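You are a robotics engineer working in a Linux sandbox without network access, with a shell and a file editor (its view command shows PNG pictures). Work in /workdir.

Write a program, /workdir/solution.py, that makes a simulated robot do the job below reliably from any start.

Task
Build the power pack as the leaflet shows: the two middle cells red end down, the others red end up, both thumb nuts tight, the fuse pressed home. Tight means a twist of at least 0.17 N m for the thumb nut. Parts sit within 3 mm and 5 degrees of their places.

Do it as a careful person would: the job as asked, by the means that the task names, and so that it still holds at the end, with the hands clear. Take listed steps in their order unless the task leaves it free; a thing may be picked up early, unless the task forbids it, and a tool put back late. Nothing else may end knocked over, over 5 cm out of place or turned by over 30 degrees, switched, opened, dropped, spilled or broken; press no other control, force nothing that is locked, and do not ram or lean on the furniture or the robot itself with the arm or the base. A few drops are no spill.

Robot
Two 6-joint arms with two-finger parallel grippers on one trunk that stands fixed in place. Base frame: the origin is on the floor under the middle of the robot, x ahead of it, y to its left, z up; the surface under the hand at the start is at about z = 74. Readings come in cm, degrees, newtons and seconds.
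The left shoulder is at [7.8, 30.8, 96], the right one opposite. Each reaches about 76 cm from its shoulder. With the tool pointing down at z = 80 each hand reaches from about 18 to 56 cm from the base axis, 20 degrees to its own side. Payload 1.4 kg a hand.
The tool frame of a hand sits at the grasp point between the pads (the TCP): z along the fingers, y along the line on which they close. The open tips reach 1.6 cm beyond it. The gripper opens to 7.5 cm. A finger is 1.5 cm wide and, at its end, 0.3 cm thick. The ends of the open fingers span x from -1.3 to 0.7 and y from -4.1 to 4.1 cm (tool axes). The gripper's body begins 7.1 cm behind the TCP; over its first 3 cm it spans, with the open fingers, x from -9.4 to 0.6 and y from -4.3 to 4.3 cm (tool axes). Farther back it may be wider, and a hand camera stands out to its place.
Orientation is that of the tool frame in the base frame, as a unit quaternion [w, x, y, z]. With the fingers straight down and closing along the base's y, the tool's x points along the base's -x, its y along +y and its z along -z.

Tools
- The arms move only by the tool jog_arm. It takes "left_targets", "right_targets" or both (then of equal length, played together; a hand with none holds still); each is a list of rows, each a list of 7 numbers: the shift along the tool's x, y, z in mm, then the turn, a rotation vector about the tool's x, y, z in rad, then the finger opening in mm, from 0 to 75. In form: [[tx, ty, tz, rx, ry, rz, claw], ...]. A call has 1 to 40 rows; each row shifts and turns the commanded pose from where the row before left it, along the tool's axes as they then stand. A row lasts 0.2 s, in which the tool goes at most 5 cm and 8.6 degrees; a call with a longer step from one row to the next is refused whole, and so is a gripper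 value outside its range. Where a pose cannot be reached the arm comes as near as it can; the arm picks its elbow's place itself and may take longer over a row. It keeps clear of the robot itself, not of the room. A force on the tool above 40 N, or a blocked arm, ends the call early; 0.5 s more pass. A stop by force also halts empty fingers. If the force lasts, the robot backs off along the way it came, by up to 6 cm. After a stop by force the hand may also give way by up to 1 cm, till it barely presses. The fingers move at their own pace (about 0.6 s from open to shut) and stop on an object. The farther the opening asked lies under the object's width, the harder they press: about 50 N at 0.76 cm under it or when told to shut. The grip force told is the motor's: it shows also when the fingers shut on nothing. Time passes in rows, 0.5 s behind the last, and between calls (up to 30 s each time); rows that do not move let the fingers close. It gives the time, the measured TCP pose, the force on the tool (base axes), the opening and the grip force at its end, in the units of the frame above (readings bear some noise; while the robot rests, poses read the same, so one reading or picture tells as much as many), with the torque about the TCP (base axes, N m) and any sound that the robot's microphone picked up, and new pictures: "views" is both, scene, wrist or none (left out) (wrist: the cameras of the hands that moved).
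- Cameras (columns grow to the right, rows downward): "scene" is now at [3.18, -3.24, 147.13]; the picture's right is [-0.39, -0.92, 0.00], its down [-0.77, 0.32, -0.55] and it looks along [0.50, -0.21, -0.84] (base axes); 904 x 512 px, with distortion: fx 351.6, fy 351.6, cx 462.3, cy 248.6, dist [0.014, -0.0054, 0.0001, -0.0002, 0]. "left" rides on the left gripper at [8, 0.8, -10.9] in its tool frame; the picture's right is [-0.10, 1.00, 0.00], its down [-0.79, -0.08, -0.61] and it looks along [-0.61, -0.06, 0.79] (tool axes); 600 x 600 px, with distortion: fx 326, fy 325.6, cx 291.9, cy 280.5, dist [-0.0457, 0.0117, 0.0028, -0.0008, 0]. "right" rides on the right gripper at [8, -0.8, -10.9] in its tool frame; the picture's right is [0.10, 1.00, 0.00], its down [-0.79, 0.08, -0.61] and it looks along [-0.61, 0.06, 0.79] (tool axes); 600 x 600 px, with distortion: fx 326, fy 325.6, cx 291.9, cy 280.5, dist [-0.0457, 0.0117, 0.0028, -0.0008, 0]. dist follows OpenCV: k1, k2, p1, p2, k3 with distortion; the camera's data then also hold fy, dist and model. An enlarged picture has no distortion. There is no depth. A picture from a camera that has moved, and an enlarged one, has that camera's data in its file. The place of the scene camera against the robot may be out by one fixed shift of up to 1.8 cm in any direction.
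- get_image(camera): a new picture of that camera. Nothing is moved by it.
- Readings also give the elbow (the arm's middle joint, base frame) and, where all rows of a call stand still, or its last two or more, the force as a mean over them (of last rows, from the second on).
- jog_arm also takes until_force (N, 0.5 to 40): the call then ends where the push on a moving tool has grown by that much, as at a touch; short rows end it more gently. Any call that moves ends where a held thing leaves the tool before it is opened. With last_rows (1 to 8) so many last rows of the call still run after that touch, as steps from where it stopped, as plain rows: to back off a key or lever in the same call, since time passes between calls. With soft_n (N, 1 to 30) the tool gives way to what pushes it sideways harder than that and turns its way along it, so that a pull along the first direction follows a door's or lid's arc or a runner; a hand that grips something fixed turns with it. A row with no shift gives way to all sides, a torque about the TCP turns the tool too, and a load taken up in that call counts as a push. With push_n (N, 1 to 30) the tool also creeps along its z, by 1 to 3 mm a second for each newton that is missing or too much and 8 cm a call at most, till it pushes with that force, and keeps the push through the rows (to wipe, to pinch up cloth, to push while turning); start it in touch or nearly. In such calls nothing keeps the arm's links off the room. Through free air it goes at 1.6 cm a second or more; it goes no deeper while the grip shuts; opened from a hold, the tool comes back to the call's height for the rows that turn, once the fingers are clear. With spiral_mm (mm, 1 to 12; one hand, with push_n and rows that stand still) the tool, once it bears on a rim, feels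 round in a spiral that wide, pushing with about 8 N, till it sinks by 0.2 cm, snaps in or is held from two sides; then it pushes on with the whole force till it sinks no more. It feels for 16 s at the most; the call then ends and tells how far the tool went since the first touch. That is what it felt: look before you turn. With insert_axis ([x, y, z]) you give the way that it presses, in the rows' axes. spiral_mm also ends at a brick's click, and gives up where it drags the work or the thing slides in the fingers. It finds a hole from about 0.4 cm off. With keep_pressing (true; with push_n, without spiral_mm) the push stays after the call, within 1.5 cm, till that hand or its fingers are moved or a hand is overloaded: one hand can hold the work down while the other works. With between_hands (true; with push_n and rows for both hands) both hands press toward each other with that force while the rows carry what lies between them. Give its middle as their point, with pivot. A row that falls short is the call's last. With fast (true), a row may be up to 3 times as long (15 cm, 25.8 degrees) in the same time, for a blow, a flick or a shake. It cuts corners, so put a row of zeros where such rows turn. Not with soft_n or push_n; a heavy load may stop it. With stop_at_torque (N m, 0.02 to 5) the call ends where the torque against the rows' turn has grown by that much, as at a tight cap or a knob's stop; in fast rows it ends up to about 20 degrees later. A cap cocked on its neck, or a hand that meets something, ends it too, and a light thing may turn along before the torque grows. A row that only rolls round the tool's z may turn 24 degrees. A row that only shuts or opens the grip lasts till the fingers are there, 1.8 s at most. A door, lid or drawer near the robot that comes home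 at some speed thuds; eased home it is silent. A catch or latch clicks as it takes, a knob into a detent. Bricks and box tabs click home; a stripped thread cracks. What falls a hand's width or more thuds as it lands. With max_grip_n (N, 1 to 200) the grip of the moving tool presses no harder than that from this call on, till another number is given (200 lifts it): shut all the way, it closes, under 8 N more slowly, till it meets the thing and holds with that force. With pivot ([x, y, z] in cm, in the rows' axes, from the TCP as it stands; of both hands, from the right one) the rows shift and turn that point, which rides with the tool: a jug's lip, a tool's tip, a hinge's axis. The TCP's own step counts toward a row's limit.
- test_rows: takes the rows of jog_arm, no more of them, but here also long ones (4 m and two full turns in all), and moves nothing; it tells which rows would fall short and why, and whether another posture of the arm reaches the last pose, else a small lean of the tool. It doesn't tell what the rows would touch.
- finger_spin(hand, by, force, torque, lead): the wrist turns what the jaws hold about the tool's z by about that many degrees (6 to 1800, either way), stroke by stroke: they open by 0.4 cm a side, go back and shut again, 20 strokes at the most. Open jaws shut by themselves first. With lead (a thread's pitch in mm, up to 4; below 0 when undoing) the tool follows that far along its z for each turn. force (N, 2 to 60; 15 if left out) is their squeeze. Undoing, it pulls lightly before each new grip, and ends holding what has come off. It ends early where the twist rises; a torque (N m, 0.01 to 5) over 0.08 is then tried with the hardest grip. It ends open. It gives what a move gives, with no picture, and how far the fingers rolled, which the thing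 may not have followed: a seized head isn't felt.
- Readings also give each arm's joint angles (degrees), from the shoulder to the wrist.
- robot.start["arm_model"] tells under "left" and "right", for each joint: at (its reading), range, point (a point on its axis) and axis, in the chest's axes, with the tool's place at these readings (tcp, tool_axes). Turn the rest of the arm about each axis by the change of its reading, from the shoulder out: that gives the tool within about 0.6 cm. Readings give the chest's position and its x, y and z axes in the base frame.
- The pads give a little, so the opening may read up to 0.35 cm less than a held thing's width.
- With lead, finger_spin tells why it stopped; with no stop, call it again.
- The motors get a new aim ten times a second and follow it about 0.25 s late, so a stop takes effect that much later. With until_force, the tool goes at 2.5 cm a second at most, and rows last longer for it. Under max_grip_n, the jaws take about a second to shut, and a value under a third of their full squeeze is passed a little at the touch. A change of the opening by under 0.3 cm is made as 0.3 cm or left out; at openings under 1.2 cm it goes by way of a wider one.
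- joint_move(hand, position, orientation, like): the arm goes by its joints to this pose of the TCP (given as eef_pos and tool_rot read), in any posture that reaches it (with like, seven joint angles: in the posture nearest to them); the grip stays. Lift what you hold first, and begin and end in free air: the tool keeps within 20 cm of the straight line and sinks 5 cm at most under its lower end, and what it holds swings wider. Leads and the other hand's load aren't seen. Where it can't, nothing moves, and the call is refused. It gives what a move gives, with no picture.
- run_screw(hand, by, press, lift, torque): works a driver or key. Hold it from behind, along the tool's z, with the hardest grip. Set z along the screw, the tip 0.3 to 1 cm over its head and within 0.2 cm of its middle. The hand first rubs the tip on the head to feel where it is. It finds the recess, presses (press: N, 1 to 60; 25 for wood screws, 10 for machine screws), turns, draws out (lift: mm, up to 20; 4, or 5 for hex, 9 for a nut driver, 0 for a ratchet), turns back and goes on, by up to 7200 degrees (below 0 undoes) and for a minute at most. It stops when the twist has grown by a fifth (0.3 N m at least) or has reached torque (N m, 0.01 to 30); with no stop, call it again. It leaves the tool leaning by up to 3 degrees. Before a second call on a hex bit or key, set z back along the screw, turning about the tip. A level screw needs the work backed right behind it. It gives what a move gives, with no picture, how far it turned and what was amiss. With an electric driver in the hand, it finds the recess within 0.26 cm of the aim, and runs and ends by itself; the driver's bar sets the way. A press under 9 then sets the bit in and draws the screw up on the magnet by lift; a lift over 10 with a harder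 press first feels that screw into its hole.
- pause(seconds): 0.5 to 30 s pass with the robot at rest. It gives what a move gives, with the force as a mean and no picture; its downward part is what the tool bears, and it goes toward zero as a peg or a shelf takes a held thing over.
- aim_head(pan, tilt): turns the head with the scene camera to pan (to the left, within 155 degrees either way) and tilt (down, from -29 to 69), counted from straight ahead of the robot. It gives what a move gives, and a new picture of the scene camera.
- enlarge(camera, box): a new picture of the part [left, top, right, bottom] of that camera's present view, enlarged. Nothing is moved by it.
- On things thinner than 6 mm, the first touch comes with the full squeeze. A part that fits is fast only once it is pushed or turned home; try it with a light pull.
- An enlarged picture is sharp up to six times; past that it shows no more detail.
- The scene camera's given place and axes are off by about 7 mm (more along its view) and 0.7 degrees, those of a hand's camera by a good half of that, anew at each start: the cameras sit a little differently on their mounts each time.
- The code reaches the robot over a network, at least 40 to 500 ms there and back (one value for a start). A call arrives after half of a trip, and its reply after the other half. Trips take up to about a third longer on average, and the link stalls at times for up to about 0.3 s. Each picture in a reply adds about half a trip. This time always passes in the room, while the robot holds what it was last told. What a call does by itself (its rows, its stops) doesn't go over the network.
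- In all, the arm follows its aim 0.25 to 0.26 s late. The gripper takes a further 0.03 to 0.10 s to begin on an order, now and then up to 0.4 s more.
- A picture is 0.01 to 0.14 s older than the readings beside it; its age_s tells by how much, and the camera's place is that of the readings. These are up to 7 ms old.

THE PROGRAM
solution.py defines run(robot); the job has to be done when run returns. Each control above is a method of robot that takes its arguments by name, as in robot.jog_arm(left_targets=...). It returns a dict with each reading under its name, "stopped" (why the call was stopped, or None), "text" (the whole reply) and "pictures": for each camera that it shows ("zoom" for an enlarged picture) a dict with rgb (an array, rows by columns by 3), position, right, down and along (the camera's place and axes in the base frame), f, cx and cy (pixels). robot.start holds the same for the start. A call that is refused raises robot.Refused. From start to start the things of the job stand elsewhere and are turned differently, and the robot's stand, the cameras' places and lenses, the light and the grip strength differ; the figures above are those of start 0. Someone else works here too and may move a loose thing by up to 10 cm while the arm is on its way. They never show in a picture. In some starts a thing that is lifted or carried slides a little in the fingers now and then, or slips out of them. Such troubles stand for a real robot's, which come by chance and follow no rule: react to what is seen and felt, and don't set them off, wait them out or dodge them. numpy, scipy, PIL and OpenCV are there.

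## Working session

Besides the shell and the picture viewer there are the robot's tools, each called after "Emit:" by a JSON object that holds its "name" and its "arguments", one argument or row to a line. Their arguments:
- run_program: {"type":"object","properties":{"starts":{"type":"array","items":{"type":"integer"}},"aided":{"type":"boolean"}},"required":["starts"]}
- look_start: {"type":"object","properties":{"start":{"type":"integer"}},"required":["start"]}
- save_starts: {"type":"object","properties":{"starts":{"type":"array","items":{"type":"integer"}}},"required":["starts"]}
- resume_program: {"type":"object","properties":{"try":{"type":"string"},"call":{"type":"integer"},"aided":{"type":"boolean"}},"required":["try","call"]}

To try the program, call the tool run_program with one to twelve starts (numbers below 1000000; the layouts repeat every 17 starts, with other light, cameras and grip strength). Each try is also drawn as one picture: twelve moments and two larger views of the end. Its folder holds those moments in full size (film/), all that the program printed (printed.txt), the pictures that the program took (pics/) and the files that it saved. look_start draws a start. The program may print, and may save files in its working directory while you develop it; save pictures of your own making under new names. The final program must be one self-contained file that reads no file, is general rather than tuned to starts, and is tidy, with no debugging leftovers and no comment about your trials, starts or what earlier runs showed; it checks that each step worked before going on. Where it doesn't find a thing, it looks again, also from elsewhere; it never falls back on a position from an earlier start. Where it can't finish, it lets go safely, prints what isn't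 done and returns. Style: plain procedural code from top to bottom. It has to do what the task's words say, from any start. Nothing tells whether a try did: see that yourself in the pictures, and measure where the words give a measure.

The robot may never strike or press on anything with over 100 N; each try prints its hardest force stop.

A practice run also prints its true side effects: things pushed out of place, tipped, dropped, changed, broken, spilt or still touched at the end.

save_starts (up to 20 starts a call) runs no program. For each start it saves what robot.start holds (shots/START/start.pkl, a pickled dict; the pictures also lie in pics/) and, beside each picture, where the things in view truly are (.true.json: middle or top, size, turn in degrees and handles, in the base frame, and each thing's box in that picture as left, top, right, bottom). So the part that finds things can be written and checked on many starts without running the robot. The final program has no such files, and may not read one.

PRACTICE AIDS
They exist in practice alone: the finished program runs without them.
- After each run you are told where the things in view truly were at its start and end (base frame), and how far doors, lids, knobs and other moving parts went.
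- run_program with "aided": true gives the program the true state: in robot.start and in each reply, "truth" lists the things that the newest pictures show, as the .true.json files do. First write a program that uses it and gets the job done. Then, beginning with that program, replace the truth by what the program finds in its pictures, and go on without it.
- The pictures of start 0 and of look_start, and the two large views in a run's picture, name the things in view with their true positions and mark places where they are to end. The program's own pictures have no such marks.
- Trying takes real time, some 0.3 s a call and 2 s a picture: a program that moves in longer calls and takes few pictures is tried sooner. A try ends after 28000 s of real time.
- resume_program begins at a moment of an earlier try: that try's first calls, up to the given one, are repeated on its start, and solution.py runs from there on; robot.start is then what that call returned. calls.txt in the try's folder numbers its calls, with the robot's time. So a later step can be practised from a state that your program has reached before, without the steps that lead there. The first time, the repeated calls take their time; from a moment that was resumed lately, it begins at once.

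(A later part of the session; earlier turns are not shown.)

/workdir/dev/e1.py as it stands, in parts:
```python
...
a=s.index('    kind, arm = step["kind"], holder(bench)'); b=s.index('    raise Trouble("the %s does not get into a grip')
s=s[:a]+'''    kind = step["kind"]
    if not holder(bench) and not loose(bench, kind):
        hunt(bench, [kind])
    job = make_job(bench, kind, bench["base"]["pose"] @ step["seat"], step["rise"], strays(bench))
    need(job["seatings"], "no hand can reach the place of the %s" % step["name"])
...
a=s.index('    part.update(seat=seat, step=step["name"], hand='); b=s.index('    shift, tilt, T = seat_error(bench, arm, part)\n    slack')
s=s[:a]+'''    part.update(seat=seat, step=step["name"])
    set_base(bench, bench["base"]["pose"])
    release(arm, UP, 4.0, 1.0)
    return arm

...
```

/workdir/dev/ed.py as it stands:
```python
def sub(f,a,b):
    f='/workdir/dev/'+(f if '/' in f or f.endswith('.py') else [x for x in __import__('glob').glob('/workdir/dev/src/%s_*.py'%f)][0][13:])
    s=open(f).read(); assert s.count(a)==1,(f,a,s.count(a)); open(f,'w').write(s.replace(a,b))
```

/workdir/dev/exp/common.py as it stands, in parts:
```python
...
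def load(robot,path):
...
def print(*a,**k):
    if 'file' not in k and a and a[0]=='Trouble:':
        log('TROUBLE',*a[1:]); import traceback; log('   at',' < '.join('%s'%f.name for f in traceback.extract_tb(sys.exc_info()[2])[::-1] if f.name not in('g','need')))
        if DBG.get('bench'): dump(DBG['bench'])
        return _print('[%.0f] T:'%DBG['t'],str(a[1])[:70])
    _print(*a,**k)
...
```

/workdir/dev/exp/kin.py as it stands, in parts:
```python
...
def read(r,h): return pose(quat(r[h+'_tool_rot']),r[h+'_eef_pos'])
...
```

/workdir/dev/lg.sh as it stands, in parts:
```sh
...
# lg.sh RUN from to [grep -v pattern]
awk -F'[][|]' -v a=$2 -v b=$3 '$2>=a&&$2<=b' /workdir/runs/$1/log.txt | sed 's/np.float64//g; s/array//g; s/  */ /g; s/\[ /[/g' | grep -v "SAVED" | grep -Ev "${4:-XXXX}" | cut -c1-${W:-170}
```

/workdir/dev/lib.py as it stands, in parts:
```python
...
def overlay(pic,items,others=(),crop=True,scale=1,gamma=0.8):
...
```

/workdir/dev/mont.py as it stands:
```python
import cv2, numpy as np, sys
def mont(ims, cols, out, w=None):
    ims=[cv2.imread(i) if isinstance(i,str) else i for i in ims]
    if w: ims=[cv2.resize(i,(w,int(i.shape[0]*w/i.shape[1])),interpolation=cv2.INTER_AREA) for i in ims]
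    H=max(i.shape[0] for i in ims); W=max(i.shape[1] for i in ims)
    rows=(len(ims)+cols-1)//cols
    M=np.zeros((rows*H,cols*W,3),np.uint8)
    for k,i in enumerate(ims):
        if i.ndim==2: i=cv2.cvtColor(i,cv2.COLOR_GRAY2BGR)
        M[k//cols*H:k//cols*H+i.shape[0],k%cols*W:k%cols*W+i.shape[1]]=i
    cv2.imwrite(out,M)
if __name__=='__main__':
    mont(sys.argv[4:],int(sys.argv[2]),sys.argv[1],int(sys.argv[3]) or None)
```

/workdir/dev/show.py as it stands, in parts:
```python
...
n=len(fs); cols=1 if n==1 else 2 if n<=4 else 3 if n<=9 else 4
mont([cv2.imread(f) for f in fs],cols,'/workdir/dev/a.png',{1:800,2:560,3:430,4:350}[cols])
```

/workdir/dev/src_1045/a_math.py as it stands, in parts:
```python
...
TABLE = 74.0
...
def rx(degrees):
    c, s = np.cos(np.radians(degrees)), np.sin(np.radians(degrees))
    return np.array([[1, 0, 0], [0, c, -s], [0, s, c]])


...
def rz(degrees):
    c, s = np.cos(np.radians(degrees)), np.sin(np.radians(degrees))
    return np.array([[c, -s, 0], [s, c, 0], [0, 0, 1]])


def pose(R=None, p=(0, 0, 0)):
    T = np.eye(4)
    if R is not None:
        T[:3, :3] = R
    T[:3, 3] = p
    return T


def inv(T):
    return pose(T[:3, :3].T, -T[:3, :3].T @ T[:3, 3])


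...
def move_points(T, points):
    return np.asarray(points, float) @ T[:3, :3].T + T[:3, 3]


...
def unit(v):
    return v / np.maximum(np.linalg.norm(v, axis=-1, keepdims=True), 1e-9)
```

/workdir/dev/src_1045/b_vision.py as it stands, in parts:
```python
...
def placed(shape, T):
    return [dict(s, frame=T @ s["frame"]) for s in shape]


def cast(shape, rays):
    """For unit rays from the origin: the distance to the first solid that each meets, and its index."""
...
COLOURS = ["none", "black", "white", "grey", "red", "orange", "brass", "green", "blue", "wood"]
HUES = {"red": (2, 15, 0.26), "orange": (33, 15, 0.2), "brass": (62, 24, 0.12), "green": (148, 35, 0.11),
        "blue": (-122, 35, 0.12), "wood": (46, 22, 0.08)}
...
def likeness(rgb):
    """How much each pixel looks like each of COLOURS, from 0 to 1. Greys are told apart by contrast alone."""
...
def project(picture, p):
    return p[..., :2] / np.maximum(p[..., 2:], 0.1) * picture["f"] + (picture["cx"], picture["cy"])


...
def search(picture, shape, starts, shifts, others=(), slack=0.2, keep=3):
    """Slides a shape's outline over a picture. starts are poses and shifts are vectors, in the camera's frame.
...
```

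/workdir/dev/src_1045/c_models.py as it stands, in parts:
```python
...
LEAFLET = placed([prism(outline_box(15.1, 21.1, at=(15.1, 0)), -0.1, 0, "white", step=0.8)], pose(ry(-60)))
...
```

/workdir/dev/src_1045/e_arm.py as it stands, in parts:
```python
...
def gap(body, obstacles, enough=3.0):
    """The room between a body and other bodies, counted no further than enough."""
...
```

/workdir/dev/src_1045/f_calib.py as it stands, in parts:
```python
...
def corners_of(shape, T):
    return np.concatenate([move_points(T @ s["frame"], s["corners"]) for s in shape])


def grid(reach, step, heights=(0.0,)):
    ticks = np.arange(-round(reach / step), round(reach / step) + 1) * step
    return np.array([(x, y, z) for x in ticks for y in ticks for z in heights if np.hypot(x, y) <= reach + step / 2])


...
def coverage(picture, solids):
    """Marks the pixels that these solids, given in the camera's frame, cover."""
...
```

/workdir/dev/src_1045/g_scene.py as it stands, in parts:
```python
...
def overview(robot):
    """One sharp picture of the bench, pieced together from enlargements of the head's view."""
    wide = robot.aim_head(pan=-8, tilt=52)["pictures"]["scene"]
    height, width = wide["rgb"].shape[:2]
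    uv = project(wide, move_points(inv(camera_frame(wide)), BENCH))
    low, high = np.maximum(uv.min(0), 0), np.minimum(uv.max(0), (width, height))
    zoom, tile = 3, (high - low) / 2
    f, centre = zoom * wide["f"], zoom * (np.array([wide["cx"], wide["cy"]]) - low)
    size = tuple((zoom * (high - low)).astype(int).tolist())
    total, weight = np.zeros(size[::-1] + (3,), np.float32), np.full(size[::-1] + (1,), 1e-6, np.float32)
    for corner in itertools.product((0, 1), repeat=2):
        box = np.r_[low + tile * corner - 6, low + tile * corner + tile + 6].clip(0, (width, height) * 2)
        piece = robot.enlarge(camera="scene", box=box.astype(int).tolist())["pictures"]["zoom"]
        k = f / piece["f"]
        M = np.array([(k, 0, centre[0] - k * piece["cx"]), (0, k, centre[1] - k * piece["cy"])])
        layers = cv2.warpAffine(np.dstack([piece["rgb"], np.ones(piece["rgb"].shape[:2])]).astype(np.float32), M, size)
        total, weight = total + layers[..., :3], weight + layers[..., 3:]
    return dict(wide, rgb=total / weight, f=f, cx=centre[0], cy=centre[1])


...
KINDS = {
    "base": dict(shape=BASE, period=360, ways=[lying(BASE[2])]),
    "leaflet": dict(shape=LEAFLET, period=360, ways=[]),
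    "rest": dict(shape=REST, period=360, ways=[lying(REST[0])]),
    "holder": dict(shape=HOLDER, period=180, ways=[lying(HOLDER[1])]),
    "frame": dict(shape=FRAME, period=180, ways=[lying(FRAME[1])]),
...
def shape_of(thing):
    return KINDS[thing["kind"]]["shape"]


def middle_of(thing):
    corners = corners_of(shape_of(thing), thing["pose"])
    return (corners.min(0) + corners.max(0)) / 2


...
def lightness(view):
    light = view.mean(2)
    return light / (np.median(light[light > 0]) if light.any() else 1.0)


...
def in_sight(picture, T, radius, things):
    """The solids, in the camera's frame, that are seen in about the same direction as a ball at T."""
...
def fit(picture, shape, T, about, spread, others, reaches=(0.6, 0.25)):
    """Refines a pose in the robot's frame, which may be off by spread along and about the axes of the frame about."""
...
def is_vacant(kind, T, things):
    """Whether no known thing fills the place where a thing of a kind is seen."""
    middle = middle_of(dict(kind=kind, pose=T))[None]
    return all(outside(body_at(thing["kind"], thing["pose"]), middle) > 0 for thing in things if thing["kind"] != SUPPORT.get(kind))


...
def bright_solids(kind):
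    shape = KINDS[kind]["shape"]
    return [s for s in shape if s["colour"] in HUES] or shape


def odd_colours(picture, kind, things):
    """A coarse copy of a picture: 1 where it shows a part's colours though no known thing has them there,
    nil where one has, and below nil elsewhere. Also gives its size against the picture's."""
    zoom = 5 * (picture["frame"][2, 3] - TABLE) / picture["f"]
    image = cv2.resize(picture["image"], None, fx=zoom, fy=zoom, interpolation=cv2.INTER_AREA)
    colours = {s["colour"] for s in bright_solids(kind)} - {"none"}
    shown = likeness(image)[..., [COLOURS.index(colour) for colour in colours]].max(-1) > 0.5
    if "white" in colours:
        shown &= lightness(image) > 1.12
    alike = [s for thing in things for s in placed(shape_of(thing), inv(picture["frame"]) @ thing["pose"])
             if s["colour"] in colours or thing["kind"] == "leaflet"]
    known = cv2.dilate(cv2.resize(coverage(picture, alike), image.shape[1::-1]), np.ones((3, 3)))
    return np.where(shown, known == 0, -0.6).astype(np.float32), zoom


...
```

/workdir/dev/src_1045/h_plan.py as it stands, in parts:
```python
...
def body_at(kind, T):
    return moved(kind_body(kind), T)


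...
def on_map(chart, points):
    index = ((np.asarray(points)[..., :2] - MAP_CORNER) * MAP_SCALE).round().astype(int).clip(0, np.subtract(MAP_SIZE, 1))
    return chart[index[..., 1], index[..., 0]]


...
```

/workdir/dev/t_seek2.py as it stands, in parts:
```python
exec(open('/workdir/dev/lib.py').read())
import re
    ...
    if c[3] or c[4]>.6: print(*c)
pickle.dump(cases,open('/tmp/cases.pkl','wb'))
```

```bash
cd /workdir/dev; python - <<'EOF'
s=open('src/g_scene.py').read()
i=s.index('def odd_colours(')
new='''def sketch_of(picture, kind, things):
    """A coarse copy of a picture, with each pixel's likeness to the colours, and how odd it is: 1 where it shows
    a colour of a part though no known thing has that there, nil where one has, and below nil elsewhere."""
    zoom = 5 * (picture["frame"][2, 3] - TABLE) / picture["f"]
    image = cv2.resize(picture["image"], None, fx=zoom, fy=zoom, interpolation=cv2.INTER_AREA)
    looks, colours = likeness(image), {s["colour"] for s in bright_solids(kind)} - {"none"}
    shown = looks[..., [COLOURS.index(colour) for colour in colours]].max(-1) > 0.5
    if "white" in colours:
        shown &= lightness(image) > 1.12
    alike = [s for thing in things for s in placed(shape_of(thing), inv(picture["frame"]) @ thing["pose"])
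             if s["colour"] in colours or thing["kind"] == "leaflet"]
    known = cv2.dilate(cv2.resize(coverage(picture, alike), image.shape[1::-1]), np.ones((3, 3)))
    return dict(frame=picture["frame"], f=zoom * picture["f"], cx=zoom * (picture["cx"] + 0.5) - 0.5, cy=zoom * (picture["cy"] + 0.5) - 0.5,
                looks=looks, odd=np.where(shown, known == 0, -0.6).astype(np.float32))


def rays_of(picture, uv):
    return unit(np.c_[(np.reshape(uv, (-1, 2)) - (picture["cx"], picture["cy"])) / picture["f"], np.ones(np.size(uv) // 2)])


def on_ray(picture, uv, height):
    """The place at this height that a picture shows at a pixel."""
    eye, ray = picture["frame"][:3, 3], picture["frame"][:3, :3] @ rays_of(picture, uv)[0]
    return eye + ray * (height - eye[2]) / min(ray[2], -1e-3)


def odd_places(picture, kind, things, table):
    """Where the odd patches of a part's colours would lie if they were low over the table, the largest first."""
    sketch = sketch_of(picture, kind, things)
    patches = cv2.morphologyEx((sketch["odd"] > 0).astype(np.uint8), cv2.MORPH_OPEN, np.ones((3, 3)))
    _, _, stats, centres = cv2.connectedComponentsWithStats(cv2.dilate(patches, np.ones((5, 5))))
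    places = [on_ray(sketch, centres[k], TABLE + 2) for k in 1 + np.argsort(-stats[1:, cv2.CC_STAT_AREA])]
    return [p for p in places if on_map(table, p) and np.linalg.norm(p - picture["frame"][:3, 3]) < 50]


def attitudes(kind):
    """Rotations that cover all the ways in which a part can be turned."""
    period = KINDS[kind]["period"]
    apart = 22.5 if period else 11.25
    tilts = [rz(side) @ rx(tilt) @ rz(-side) for tilt in np.arange(0, 181, apart)
             for side in np.linspace(0, 360, max(round(360 * np.sin(np.radians(tilt)) / apart), 1), endpoint=False)]
    return [R @ rz(turn) for R in tilts for turn in range(0, period or 1, 15)]


def likely_poses(sketch, kind, place):
    """The poses of a part, in about the direction of a place, whose outlines best take in the odd colours."""
    view, corners = inv(sketch["frame"]), corners_of(bright_solids(kind), np.eye(4))
    middle, pixel = corners.mean(0), project(sketch, move_points(view, place))
    reach = int(2.5 * np.ptp(corners, axis=0).max()) + 4
    odd = cv2.copyMakeBorder(sketch["odd"], *[100] * 4, cv2.BORDER_CONSTANT, value=-0.1)
    poses = []
    for clearance in (0, 1.2, 2.6, 5, 7.1, 8.4):
        options = []
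        for R in attitudes(kind):
            height = TABLE + clearance - ((corners - middle) @ R[2]).min()
            T = pose(R, on_ray(sketch, pixel, height) - R @ middle)
            outline = cv2.convexHull(project(sketch, move_points(view @ T, corners)).round().astype(np.int32) + 100)
            left, top, width, depth = cv2.boundingRect(outline)
            window = odd[max(top - reach, 0):top + depth + reach, max(left - reach, 0):left + width + reach]
            if window.shape == (depth + 2 * reach, width + 2 * reach):
                inside = cv2.fillConvexPoly(np.zeros((depth, width), np.float32), outline - np.int32((left, top)), 1)
                _, best, _, at = cv2.minMaxLoc(cv2.matchTemplate(window, inside, cv2.TM_CCORR))
                options.append((best, pose(R, on_ray(sketch, pixel + np.subtract(at, reach), height) - R @ middle)))
        poses += [T for _, T in sorted(options, key=lambda option: -option[0])[:60]]
    return poses


def agreement(sketch, kind, T):
    """How well a part at T, as far as the known things leave it in sight, accounts for the colours there; from 0 to 1."""
    own, odd = placed(KINDS[kind]["shape"], inv(sketch["frame"]) @ T), sketch["odd"].ravel()
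    near, which = cast(own, sketch["rays"])
    seen = near < sketch["depth"] + 0.3
    colours = np.array([COLOURS.index(s["colour"]) for s in own])[which[seen]]
    match = sketch["looks"].reshape(len(odd), -1)[seen, colours] * np.where(odd[seen] == 0, 0.6, 1)
    patch = np.isin(sketch["patches"], sketch["patches"][(which >= 0) & (odd > 0)])
    return match.sum() / max((seen | patch).sum(), 0.35 * (which >= 0).sum(), 1)


def seek(picture, kind, things, place, guesses=()):
    """Finds a part in about the direction of a place, however it lies, or near some guesses. Gives its pose and its score."""
    shape, view, best = KINDS[kind]["shape"], inv(picture["frame"]), (None, 0.0)
    others, around = in_sight(picture, pose(p=place), 10, things), [body_at(thing["kind"], thing["pose"]) for thing in things]
    sketch = sketch_of(picture, kind, things)
    sketch["rays"] = rays_of(sketch, np.indices(sketch["odd"].shape).transpose(1, 2, 0)[..., ::-1])
    sketch.update(depth=cast(others, sketch["rays"])[0], patches=cv2.connectedComponents((sketch["odd"] > 0).astype(np.uint8))[1].ravel())
    starts = sorted(likely_poses(sketch, kind, place), key=lambda T: -agreement(sketch, kind, T))[:80]
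    found = search(picture, shape, [view @ T for T in starts], grid(0.5, 0.25), others, 0.25, 14) if starts else []
    for T in list(guesses) + [picture["frame"] @ A for _, A in found]:
        T, score = fit(picture, shape, T, pose(p=middle_of(dict(kind=kind, pose=T))), (1, 1, 1.5, 12, 12, 12), others, (0.8, 0.4, 0.2))
        body, score = body_at(kind, T), score * min(agreement(sketch, kind, T) + 0.3, 1)
        DETAIL.append((round(score,2), round(agreement(sketch, kind, T),2), middle_of(dict(kind=kind, pose=T)).round(1), T[:3,2].round(2)))
        if score > best[1] and -1 < body["low"][2] - TABLE and min(body["low"][2] - TABLE, gap(body, around)) < 1 and is_vacant(
                kind, T, [thing for thing in things if thing["kind"] == kind]):
            best = (T, score)
    return best
DETAIL=[]
'''
open('src/g_scene.py','w').write(s[:i]+new)
EOF
cat > t_seek3.py <<'EOF'
exec(open('/workdir/dev/lib.py').read())
cases=pickle.load(open('/tmp/cases.pkl','rb'))
sel=[c for c in cases if (c[3] or c[4]>.55) and (len(sys.argv)<2 or c[2] in sys.argv[1:])]
ims=[]
for run,call,kind,true,s0,m0 in sel:
    pic,kind,things,place,T0,_=pickle.load(open('/workdir/runs/%s/seek%d.pkl'%(run,call),'rb')); pic['image']=pic['image'].astype(np.float32); pic['covered']=pic['covered'].astype(np.float32)
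    DETAIL.clear(); t=time.time(); T,s=seek(pic,kind,things,place)
    d=sorted(DETAIL,key=lambda d:-d[0])
    print(run,call,kind,'was',s0,m0,'now %.2f'%s,*(() if T is None else (middle_of(dict(kind=kind,pose=T)).round(1),T[:3,2])),'agr',d[0][1] if d else None,'next',[x[:2] for x in d[1:4]],'%.0fs'%(time.time()-t),flush=True)
    im=overlay(pic,[] if T is None else [(KINDS[kind]['shape'],inv(pic['frame'])@T)],in_sight(pic,pose(p=place),10,things),crop=False); cv2.putText(im,'%d %.2f'%(call,s),(5,40),0,1.3,(0,255,255),3); ims.append(im)
mont(ims,6 if len(ims)>16 else 4,'/workdir/dev/a.png',260 if len(ims)>16 else 350)
EOF
OMP_NUM_THREADS=1 python t_seek3.py | sed 's/np.float64//g; s/np.float32//g' | cut -c1-200
```

```text
045_start11 535 cell was 0.27 [ 64.7 -11.1  75.6] now 0.08 [ 61.6 -14.1  76.9] [-0.88 -0.08  0.46] agr 0.05 next [((0.08), (0.05)), ((0.07), (0.04)), ((0.04), (0.24))] 2s
045_start11 543 cell was 0.8 [43.6 -4.1 76.3] now 0.67 [43.4 -4.1 76.5] [ 0.28  0.86 -0.42] agr 0.53 next [((0.65), (0.53)), ((0.64), (0.53)), ((0.64), (0.53))] 2s
045_start11 651 cell was 0.84 [ 35.2 -11.6  76.4] now 0.84 [ 35.2 -11.6  76.4] [-0.98  0.07  0.18] agr 0.74 next [(0.84, (0.74)), (0.84, (0.73)), (0.83, (0.74))] 3s
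045_start11 652 cell was 0.53 [34.2 -9.5 77. ] now 0.38 [34.  -9.4 77.5] [ 0.19 -0.35 -0.92] agr 0.53 next [((0.5), (0.53)), ((0.41), (0.59)), ((0.38), (0.43))] 3s
045_start11 653 cell was 0.78 [ 65.4 -12.7  74.5] now 0.77 [ 64.8 -12.7  74.8] [ 0.38  0.92 -0.02] agr 0.81 next [(0.77, (0.81)), (0.76, (0.8)), (0.76, (0.81))] 2s
045_start12 105 cell was 0.81 [38.2 -9.2 76.8] now 0.90 [38.1 -9.3 76.8] [-0.96 -0.27 -0.04] agr 0.86 next [(0.84, (0.86)), (0.84, (0.86)), (0.83, (0.84))] 2s
046_start13 180 cell was 0.95 [ 41.5 -11.1  78.2] now 0.95 [ 41.5 -11.1  78.2] [0.07 0.04 1.  ] agr 0.82 next [(0.95, (0.82)), (0.95, (0.82)), (0.95, (0.81))] 2s
046_start13 266 cell was 0.88 [ 39.5 -17.2  77.6] now 0.86 [ 40.6 -17.1  76.1] [ 0.61 -0.62 -0.49] agr 0.87 next [(0.86, (0.87)), (0.85, (0.88)), (0.84, (0.81))] 2s
046_start13 369 nut was 0.54 [33.9 -4.2 75.2] now 0.42 [34.  -3.9 74.8] [ 0.4  -0.79 -0.47] agr 0.44 next [((0.34), (0.43)), ((0.33), (0.3)), ((0.28), (0.38))] 2s
046_start13 396 nut was 0.59 [34.2 -4.6 74.7] now 0.44 [33.7 -4.3 75. ] [ 0.48 -0.83 -0.27] agr 0.55 next [((0.38), (0.55)), ((0.38), (0.6)), ((0.37), (0.53))] 2s
046_start13 451 nut was 0.54 [33.9 -4.7 75.2] now 0.37 [34.  -4.1 75.1] [-0.18 -0.65 -0.74] agr 0.44 next [((0.37), (0.55)), ((0.37), (0.5)), ((0.36), (0.4))] 2s
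046_start13 540 wide cap was 0.99 [41.  -9.5 78.9] now 0.88 [38.3 -9.9 81.7] [0. 0. 1.] agr 0.88 next [(0.88, (0.88)), (0.88, (0.88)), (0.87, (0.88))] 4s
046_start13 546 wide cap was 0.98 [37.8 -7.1 80.2] now 0.93 [ 38.4 -10.   81.7] [0. 0. 1.] agr 0.83 next [(0.93, (0.83)), (0.92, (0.83)), ((0.7), (0.48))] 3s
046_start13 552 wide cap was 0.96 [41.3 -9.5 79. ] now 0.90 [ 38.4 -10.   81.7] [0. 0. 1.] agr 0.87 next [(0.9, (0.87)), (0.9, (0.87)), (0.9, (0.87))] 3s
046_start13 566 wide cap was 1.0 [ 41.8 -12.6  78.5] now 0.99 [38.4 -9.8 81.8] [ 0. -0.  1.] agr 0.91 next [(0.99, (0.91)), (0.99, (0.91)), (0.99, (0.91))] 3s
046_start13 572 wide cap was 0.98 [43.3 -9.5 77.5] now 0.86 [38.4 -9.8 81.8] [0. 0. 1.] agr 0.82 next [(0.86, (0.82)), (0.86, (0.82)), (0.86, (0.82))] 3s
046_start13 594 wide cap was 0.8 [38.5 -9.9 82. ] now 0.79 [ 38.4 -10.   81.7] [-0.  0.  1.] agr 0.87 next [(0.79, (0.88)), (0.79, (0.87)), (0.79, (0.88))] 5s
046_start16 137 cell was 0.82 [29.2  0.5 74.4] now 0.83 [29.2  0.5 74.4] [-0.6  -0.8  -0.04] agr 0.93 next [(0.83, (0.93)), (0.82, (0.93)), (0.82, (0.93))] 2s
046_start16 193 cell was 0.84 [60.   4.9 74.4] now 0.85 [59.9  4.8 74.5] [-0.65 -0.76 -0.02] agr 0.88 next [(0.85, (0.86)), (0.83, (0.88)), (0.83, (0.87))] 2s
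046_start16 260 cell was 0.92 [40.  -6.2 78.5] now 0.91 [39.9 -6.3 78.6] [ 0.24 -0.36  0.9 ] agr 0.83 next [(0.91, (0.83)), (0.91, (0.83)), (0.91, (0.84))] 3s
046_start16 401 frame was 0.24 [39.6 -5.5 85.6] now 0.22 [35.8 -6.8 87.2] [-0.22 -0.9  -0.37] agr 0.73 next [((0.22), (0.51)), (0.15, (0.81)), (0.15, (0.84))] 6s
046_start16 407 frame was 0.31 [35.  -3.5 84.9] now 0.32 [34.2 -7.7 85.9] [ 0.51 -0.71 -0.49] agr 0.74 next [((0.31), (0.68)), (0.25, (0.75)), (0.23, (0.75))] 5s
046_start16 411 frame was 0.2 [44.3 -4.5 82.4] now 0.24 [33.7 -9.7 88.9] [-0.75 -0.53 -0.4 ] agr 0.64 next [((0.23), (0.49)), (0.2, (0.84)), (0.2, (0.79))] 6s
046_start16 417 frame was 0.21 [31.6 -4.9 84.2] now 0.31 [34.2 -6.9 86.6] [ 0.79 -0.37  0.48] agr 0.64 next [((0.24), (0.69)), (0.21, (0.71)), ((0.18), (0.67))] 5s
046_start16 421 frame was 0.98 [36.7 -5.6 82.6] now 0.29 [35.6 -7.4 81.4] [-0.86  0.26  0.44] agr 0.51 next [((0.28), (0.63)), ((0.23), (0.67)), ((0.23), (0.54))] 6s
046_start16 486 wide cap was 0.92 [38.7 -4.9 80.3] now 0.86 [38.5 -7.4 81.8] [-0.   -0.01  1.  ] agr 0.83 next [(0.86, (0.83)), (0.86, (0.83)), (0.86, (0.83))] 4s
046_start16 517 wide cap was 0.92 [38.7 -5.  80.4] now 0.86 [38.5 -7.4 81.8] [-0.   -0.01  1.  ] agr 0.84 next [(0.86, (0.84)), (0.85, (0.84)), (0.85, (0.84))] 4s
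```

View /workdir/dev/a.png

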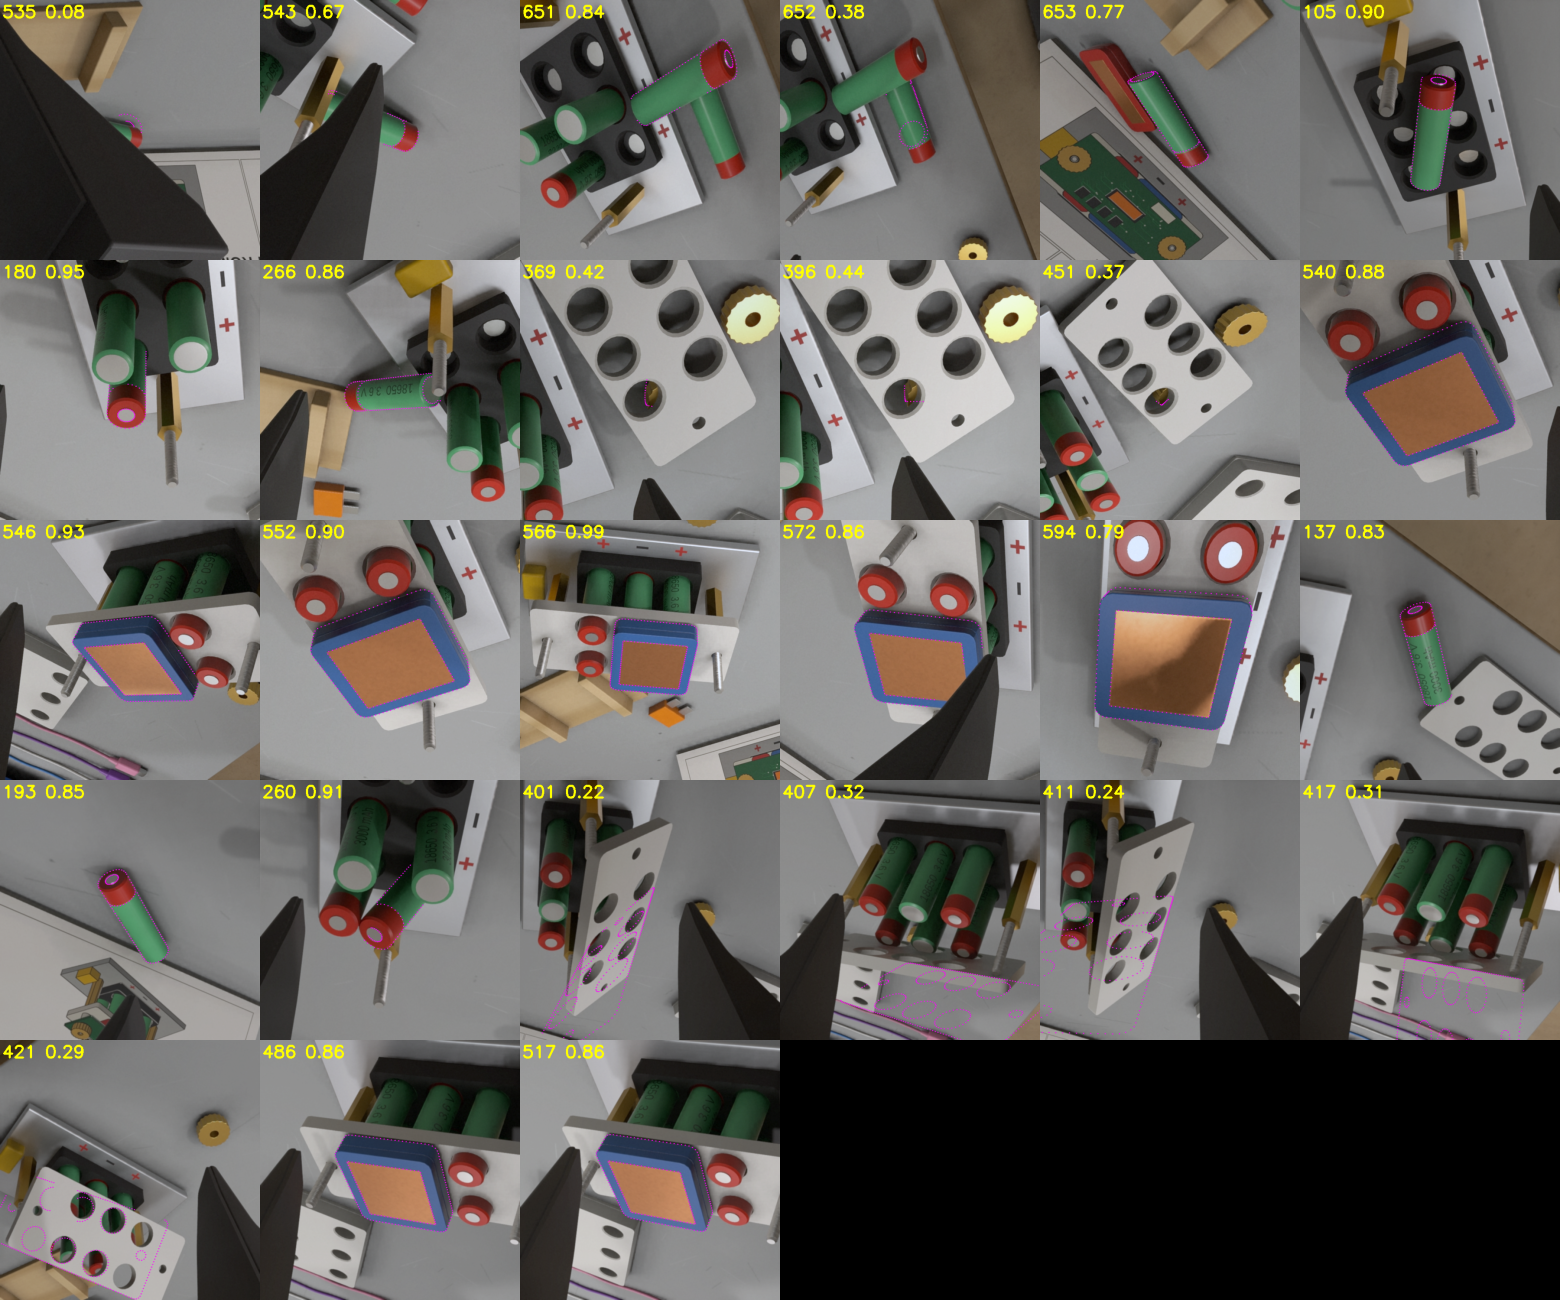

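```bash
cd /workdir/dev; python - <<'EOF'
from ed import sub
s=open('src/g_scene.py').read()
i=s.index('def sketch_of('); j=s.index('def rays_of(')
new='''def sketch_of(picture, kind, things):
    """A coarse copy of a picture. For each pixel it has the likeness to the colours, the ray, the distance to the known things,
    and how odd it is: 1 where it shows a colour of a part though no known thing has that there, nil where one has, else below nil."""
    zoom = 5 * (picture["frame"][2, 3] - TABLE) / picture["f"]
    image = cv2.resize(picture["image"], None, fx=zoom, fy=zoom, interpolation=cv2.INTER_AREA)
    sketch = dict(frame=picture["frame"], looks=likeness(image), f=zoom * picture["f"],
                  cx=zoom * (picture["cx"] + 0.5) - 0.5, cy=zoom * (picture["cy"] + 0.5) - 0.5)
    sketch["rays"] = rays_of(sketch, np.indices(image.shape[:2]).transpose(1, 2, 0)[..., ::-1])
    solids = in_sight(picture, picture["frame"], 9, things)
    sketch["depth"], which = cast(solids, sketch["rays"])

    def expected(colours):
        return np.array([s["colour"] in colours for s in solids] + [0], np.uint8)[which].reshape(image.shape[:2])

    colours = {s["colour"] for s in bright_solids(kind)} - {"none"}
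    shown = sketch["looks"][..., [COLOURS.index(colour) for colour in colours]].max(-1) > 0.5
    if "white" in colours:
        shown &= lightness(image) > np.where(cv2.erode(expected([*HUES, "black"]), np.ones((3, 3))), 0.8, 1.12)
    leaflet = coverage(sketch | dict(image=image), [s for t in things if t["kind"] == "leaflet" for s in placed(LEAFLET, inv(picture["frame"]) @ t["pose"])])
    known = cv2.dilate(expected(colours), np.ones((3, 3))) + leaflet
    sketch["odd"] = np.where(shown, known == 0, -0.6).astype(np.float32)
    return dict(sketch, patches=cv2.connectedComponents((sketch["odd"] > 0).astype(np.uint8))[1].ravel())


'''
open('src/g_scene.py','w').write(s[:i]+new+s[j:])
sub('g','''    sketch["rays"] = rays_of(sketch, np.indices(sketch["odd"].shape).transpose(1, 2, 0)[..., ::-1])
    sketch.update(depth=cast(others, sketch["rays"])[0], patches=cv2.connectedComponents((sketch["odd"] > 0).astype(np.uint8))[1].ravel())
''','')
sub('g','np.where(odd[seen] == 0, 0.6, 1)','np.interp(odd[seen], (-0.6, 0, 1), (0.5, 0.7, 1))')
EOF
cat > t_sk.py <<'EOF'
exec(open('/workdir/dev/lib.py').read())
ims=[]
for call in (401,407,411,417,421):
    pic,kind,things,place,T0,_=pickle.load(open('/workdir/runs/046_start16/seek%d.pkl'%(call),'rb')); pic['image']=pic['image'].astype(np.float32)
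    sk=sketch_of(pic,kind,things); ims.append(cv2.resize(np.dstack([((sk['odd']+.6)*150).astype(np.uint8)]*3),(300,300),interpolation=0)); ims.append(pic['image'].astype(np.uint8)[...,::-1].copy())
mont(ims,4,'/workdir/dev/b.png',300)
EOF
python t_sk.py; OMP_NUM_THREADS=1 python t_seek3.py frame | sed 's/np.float64//g; s/np.float32//g' | cut -c1-200
```

```text
046_start16 401 frame was 0.24 [39.6 -5.5 85.6] now 0.24 [36.  -6.  83.6] [-0.26 -0.96  0.07] agr 0.62 next [((0.24), (0.49)), (0.21, (0.71)), ((0.21), (0.56))] 8s
046_start16 407 frame was 0.31 [35.  -3.5 84.9] now 0.32 [34.2 -7.7 85.9] [ 0.51 -0.71 -0.49] agr 0.72 next [((0.3), (0.66)), ((0.24), (0.66)), ((0.23), (0.67))] 5s
046_start16 411 frame was 0.2 [44.3 -4.5 82.4] now 0.22 [33.7 -8.9 87.7] [-0.56 -0.83  0.05] agr 0.6 next [(0.2, (0.72)), (0.18, (0.76)), (0.17, (0.75))] 8s
046_start16 417 frame was 0.21 [31.6 -4.9 84.2] now 0.30 [34.2 -6.9 86.6] [ 0.79 -0.37  0.48] agr 0.61 next [((0.28), (0.57)), ((0.28), (0.63)), ((0.26), (0.68))] 5s
046_start16 421 frame was 0.98 [36.7 -5.6 82.6] now 0.88 [36.7 -5.6 82.6] [-0.23  0.68  0.7 ] agr 0.59 next [((0.88), (0.59)), ((0.28), (0.52)), ((0.27), (0.47))] 6s/workdir/dev/src/g_scene.py:151: RuntimeWarning: divide by zero encountered in scalar divide
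  if apart < s["radius"] / np.linalg.norm(middle) + radius / np.linalg.norm(centre):
/workdir/dev/src/g_scene.py:151: RuntimeWarning: divide by zero encountered in scalar divide
  if apart < s["radius"] / np.linalg.norm(middle) + radius / np.linalg.norm(centre):
```

View /workdir/dev/b.png

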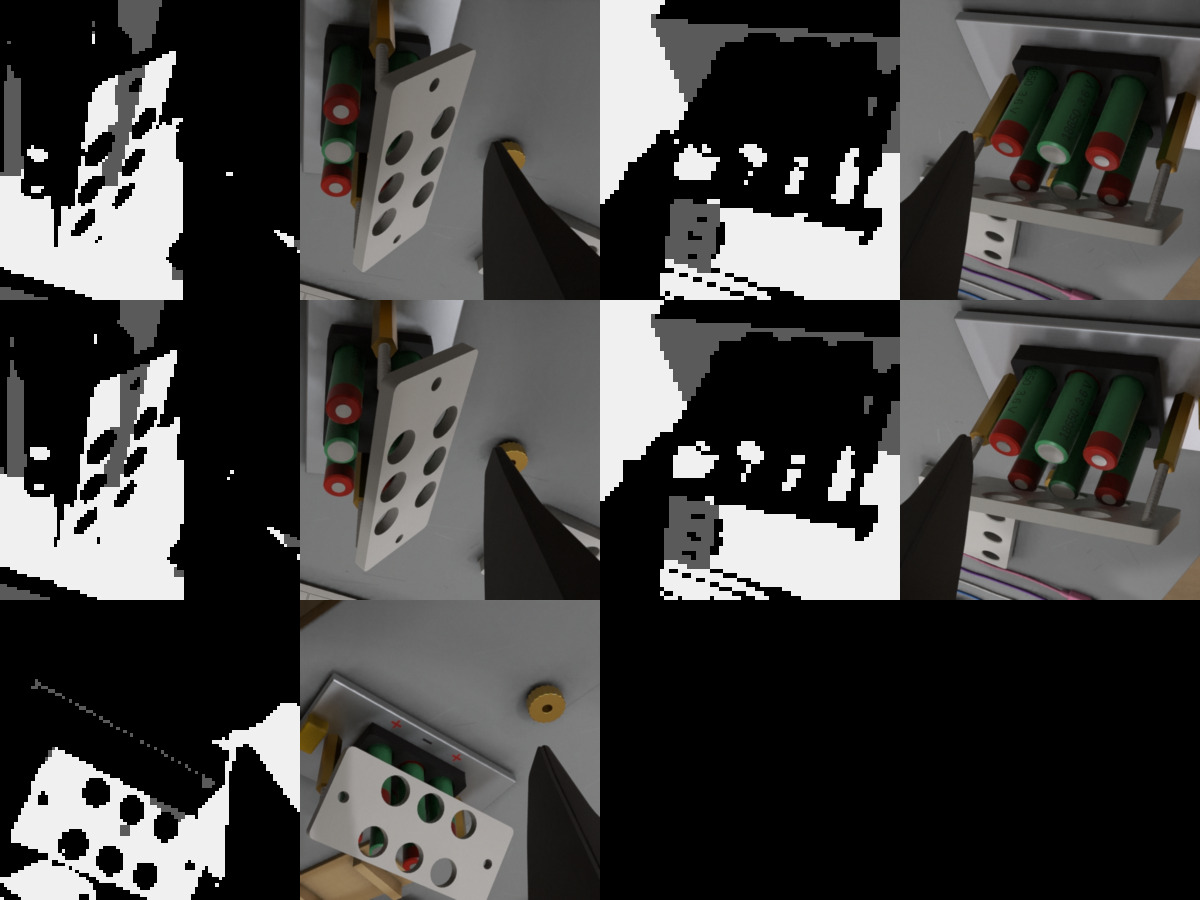

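```bash
cd /workdir/dev; python - <<'EOF'
from ed import sub
s=open('src/g_scene.py').read()
i=s.index('def sketch_of('); j=s.index('def rays_of(')
new='''def sketch_of(picture, kind, things):
    """A coarse copy of a picture. For each pixel it has the likeness to the colours, the ray, the distance to the known things,
    and how odd it is: 1 where it shows a colour of a part though no known thing has that there, nil where one has, else below nil."""
    zoom, view = 5 * (picture["frame"][2, 3] - TABLE) / picture["f"], inv(picture["frame"])
    image = cv2.resize(picture["image"], None, fx=zoom, fy=zoom, interpolation=cv2.INTER_AREA)
    sketch = dict(frame=picture["frame"], looks=likeness(image), f=zoom * picture["f"],
                  cx=zoom * (picture["cx"] + 0.5) - 0.5, cy=zoom * (picture["cy"] + 0.5) - 0.5)
    sketch["rays"] = rays_of(sketch, np.indices(image.shape[:2]).transpose(1, 2, 0)[..., ::-1])
    solids = [dict(s, colour="print" if thing["kind"] == "leaflet" else s["colour"])
              for thing in things for s in placed(shape_of(thing), view @ thing["pose"])] + picture["own"]
    sketch["depth"], which = cast(solids, sketch["rays"])

    def expected(*colours):
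        return np.array([s["colour"] in colours for s in solids] + ["table" in colours], np.uint8)[which].reshape(image.shape[:2])

    colours = {s["colour"] for s in bright_solids(kind)} - {"none"}
    shown = sketch["looks"][..., [COLOURS.index(colour) for colour in colours]].max(-1) > 0.5
    if "white" in colours:
        ground = np.float32(shown * expected("table") * (lightness(image) > 0.6) + 1e-3)
        contrast = image.mean(2) * cv2.blur(ground, (45, 45)) / cv2.blur(ground * image.mean(2), (45, 45))
        shown &= contrast > np.where(cv2.erode(expected(*HUES, "black"), np.ones((3, 3))), 0.8, 1.09)
    sketch["odd"] = np.where(shown, 1 - cv2.dilate(expected(*colours, "print"), np.ones((3, 3))), -0.6).astype(np.float32)
    return dict(sketch, patches=cv2.connectedComponents((sketch["odd"] > 0).astype(np.uint8))[1].ravel())


'''
open('src/g_scene.py','w').write(s[:i]+new+s[j:])
EOF
python t_sk.py; OMP_NUM_THREADS=1 python t_seek3.py frame | sed 's/np.float64//g; s/np.float32//g' | cut -c1-200
```

```text
046_start16 401 frame was 0.24 [39.6 -5.5 85.6] now 0.99 [36.6 -5.6 82.5] [-0.24  0.67  0.7 ] agr 0.73 next [(0.99, (0.73)), (0.99, (0.73)), ((0.52), (0.7))] 7s
046_start16 407 frame was 0.31 [35.  -3.5 84.9] now 0.25 [31.2 -3.6 81.9] [-0.23 -0.6  -0.77] agr 0.49 next [((0.17), (0.53)), ((0.15), (0.61)), ((0.14), (0.58))] 4s
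046_start16 411 frame was 0.2 [44.3 -4.5 82.4] now 1.00 [36.7 -5.7 82.5] [-0.24  0.67  0.7 ] agr 0.73 next [(1.0, (0.73)), (1.0, (0.73)), (1.0, (0.73))] 7s
046_start16 417 frame was 0.21 [31.6 -4.9 84.2] now 0.13 [30.3  3.  80.2] [ 0.01 -0.77 -0.63] agr 0.6 next [((0.13), (0.64)), ((0.1), (0.65)), ((0.09), (0.57))] 4s
046_start16 421 frame was 0.98 [36.7 -5.6 82.6] now 0.31 [32.6 -4.8 85.4] [-0.95 -0.16  0.27] agr 0.66 next [((0.3), (0.63)), ((0.25), (0.64)), ((0.23), (0.66))] 6s
```

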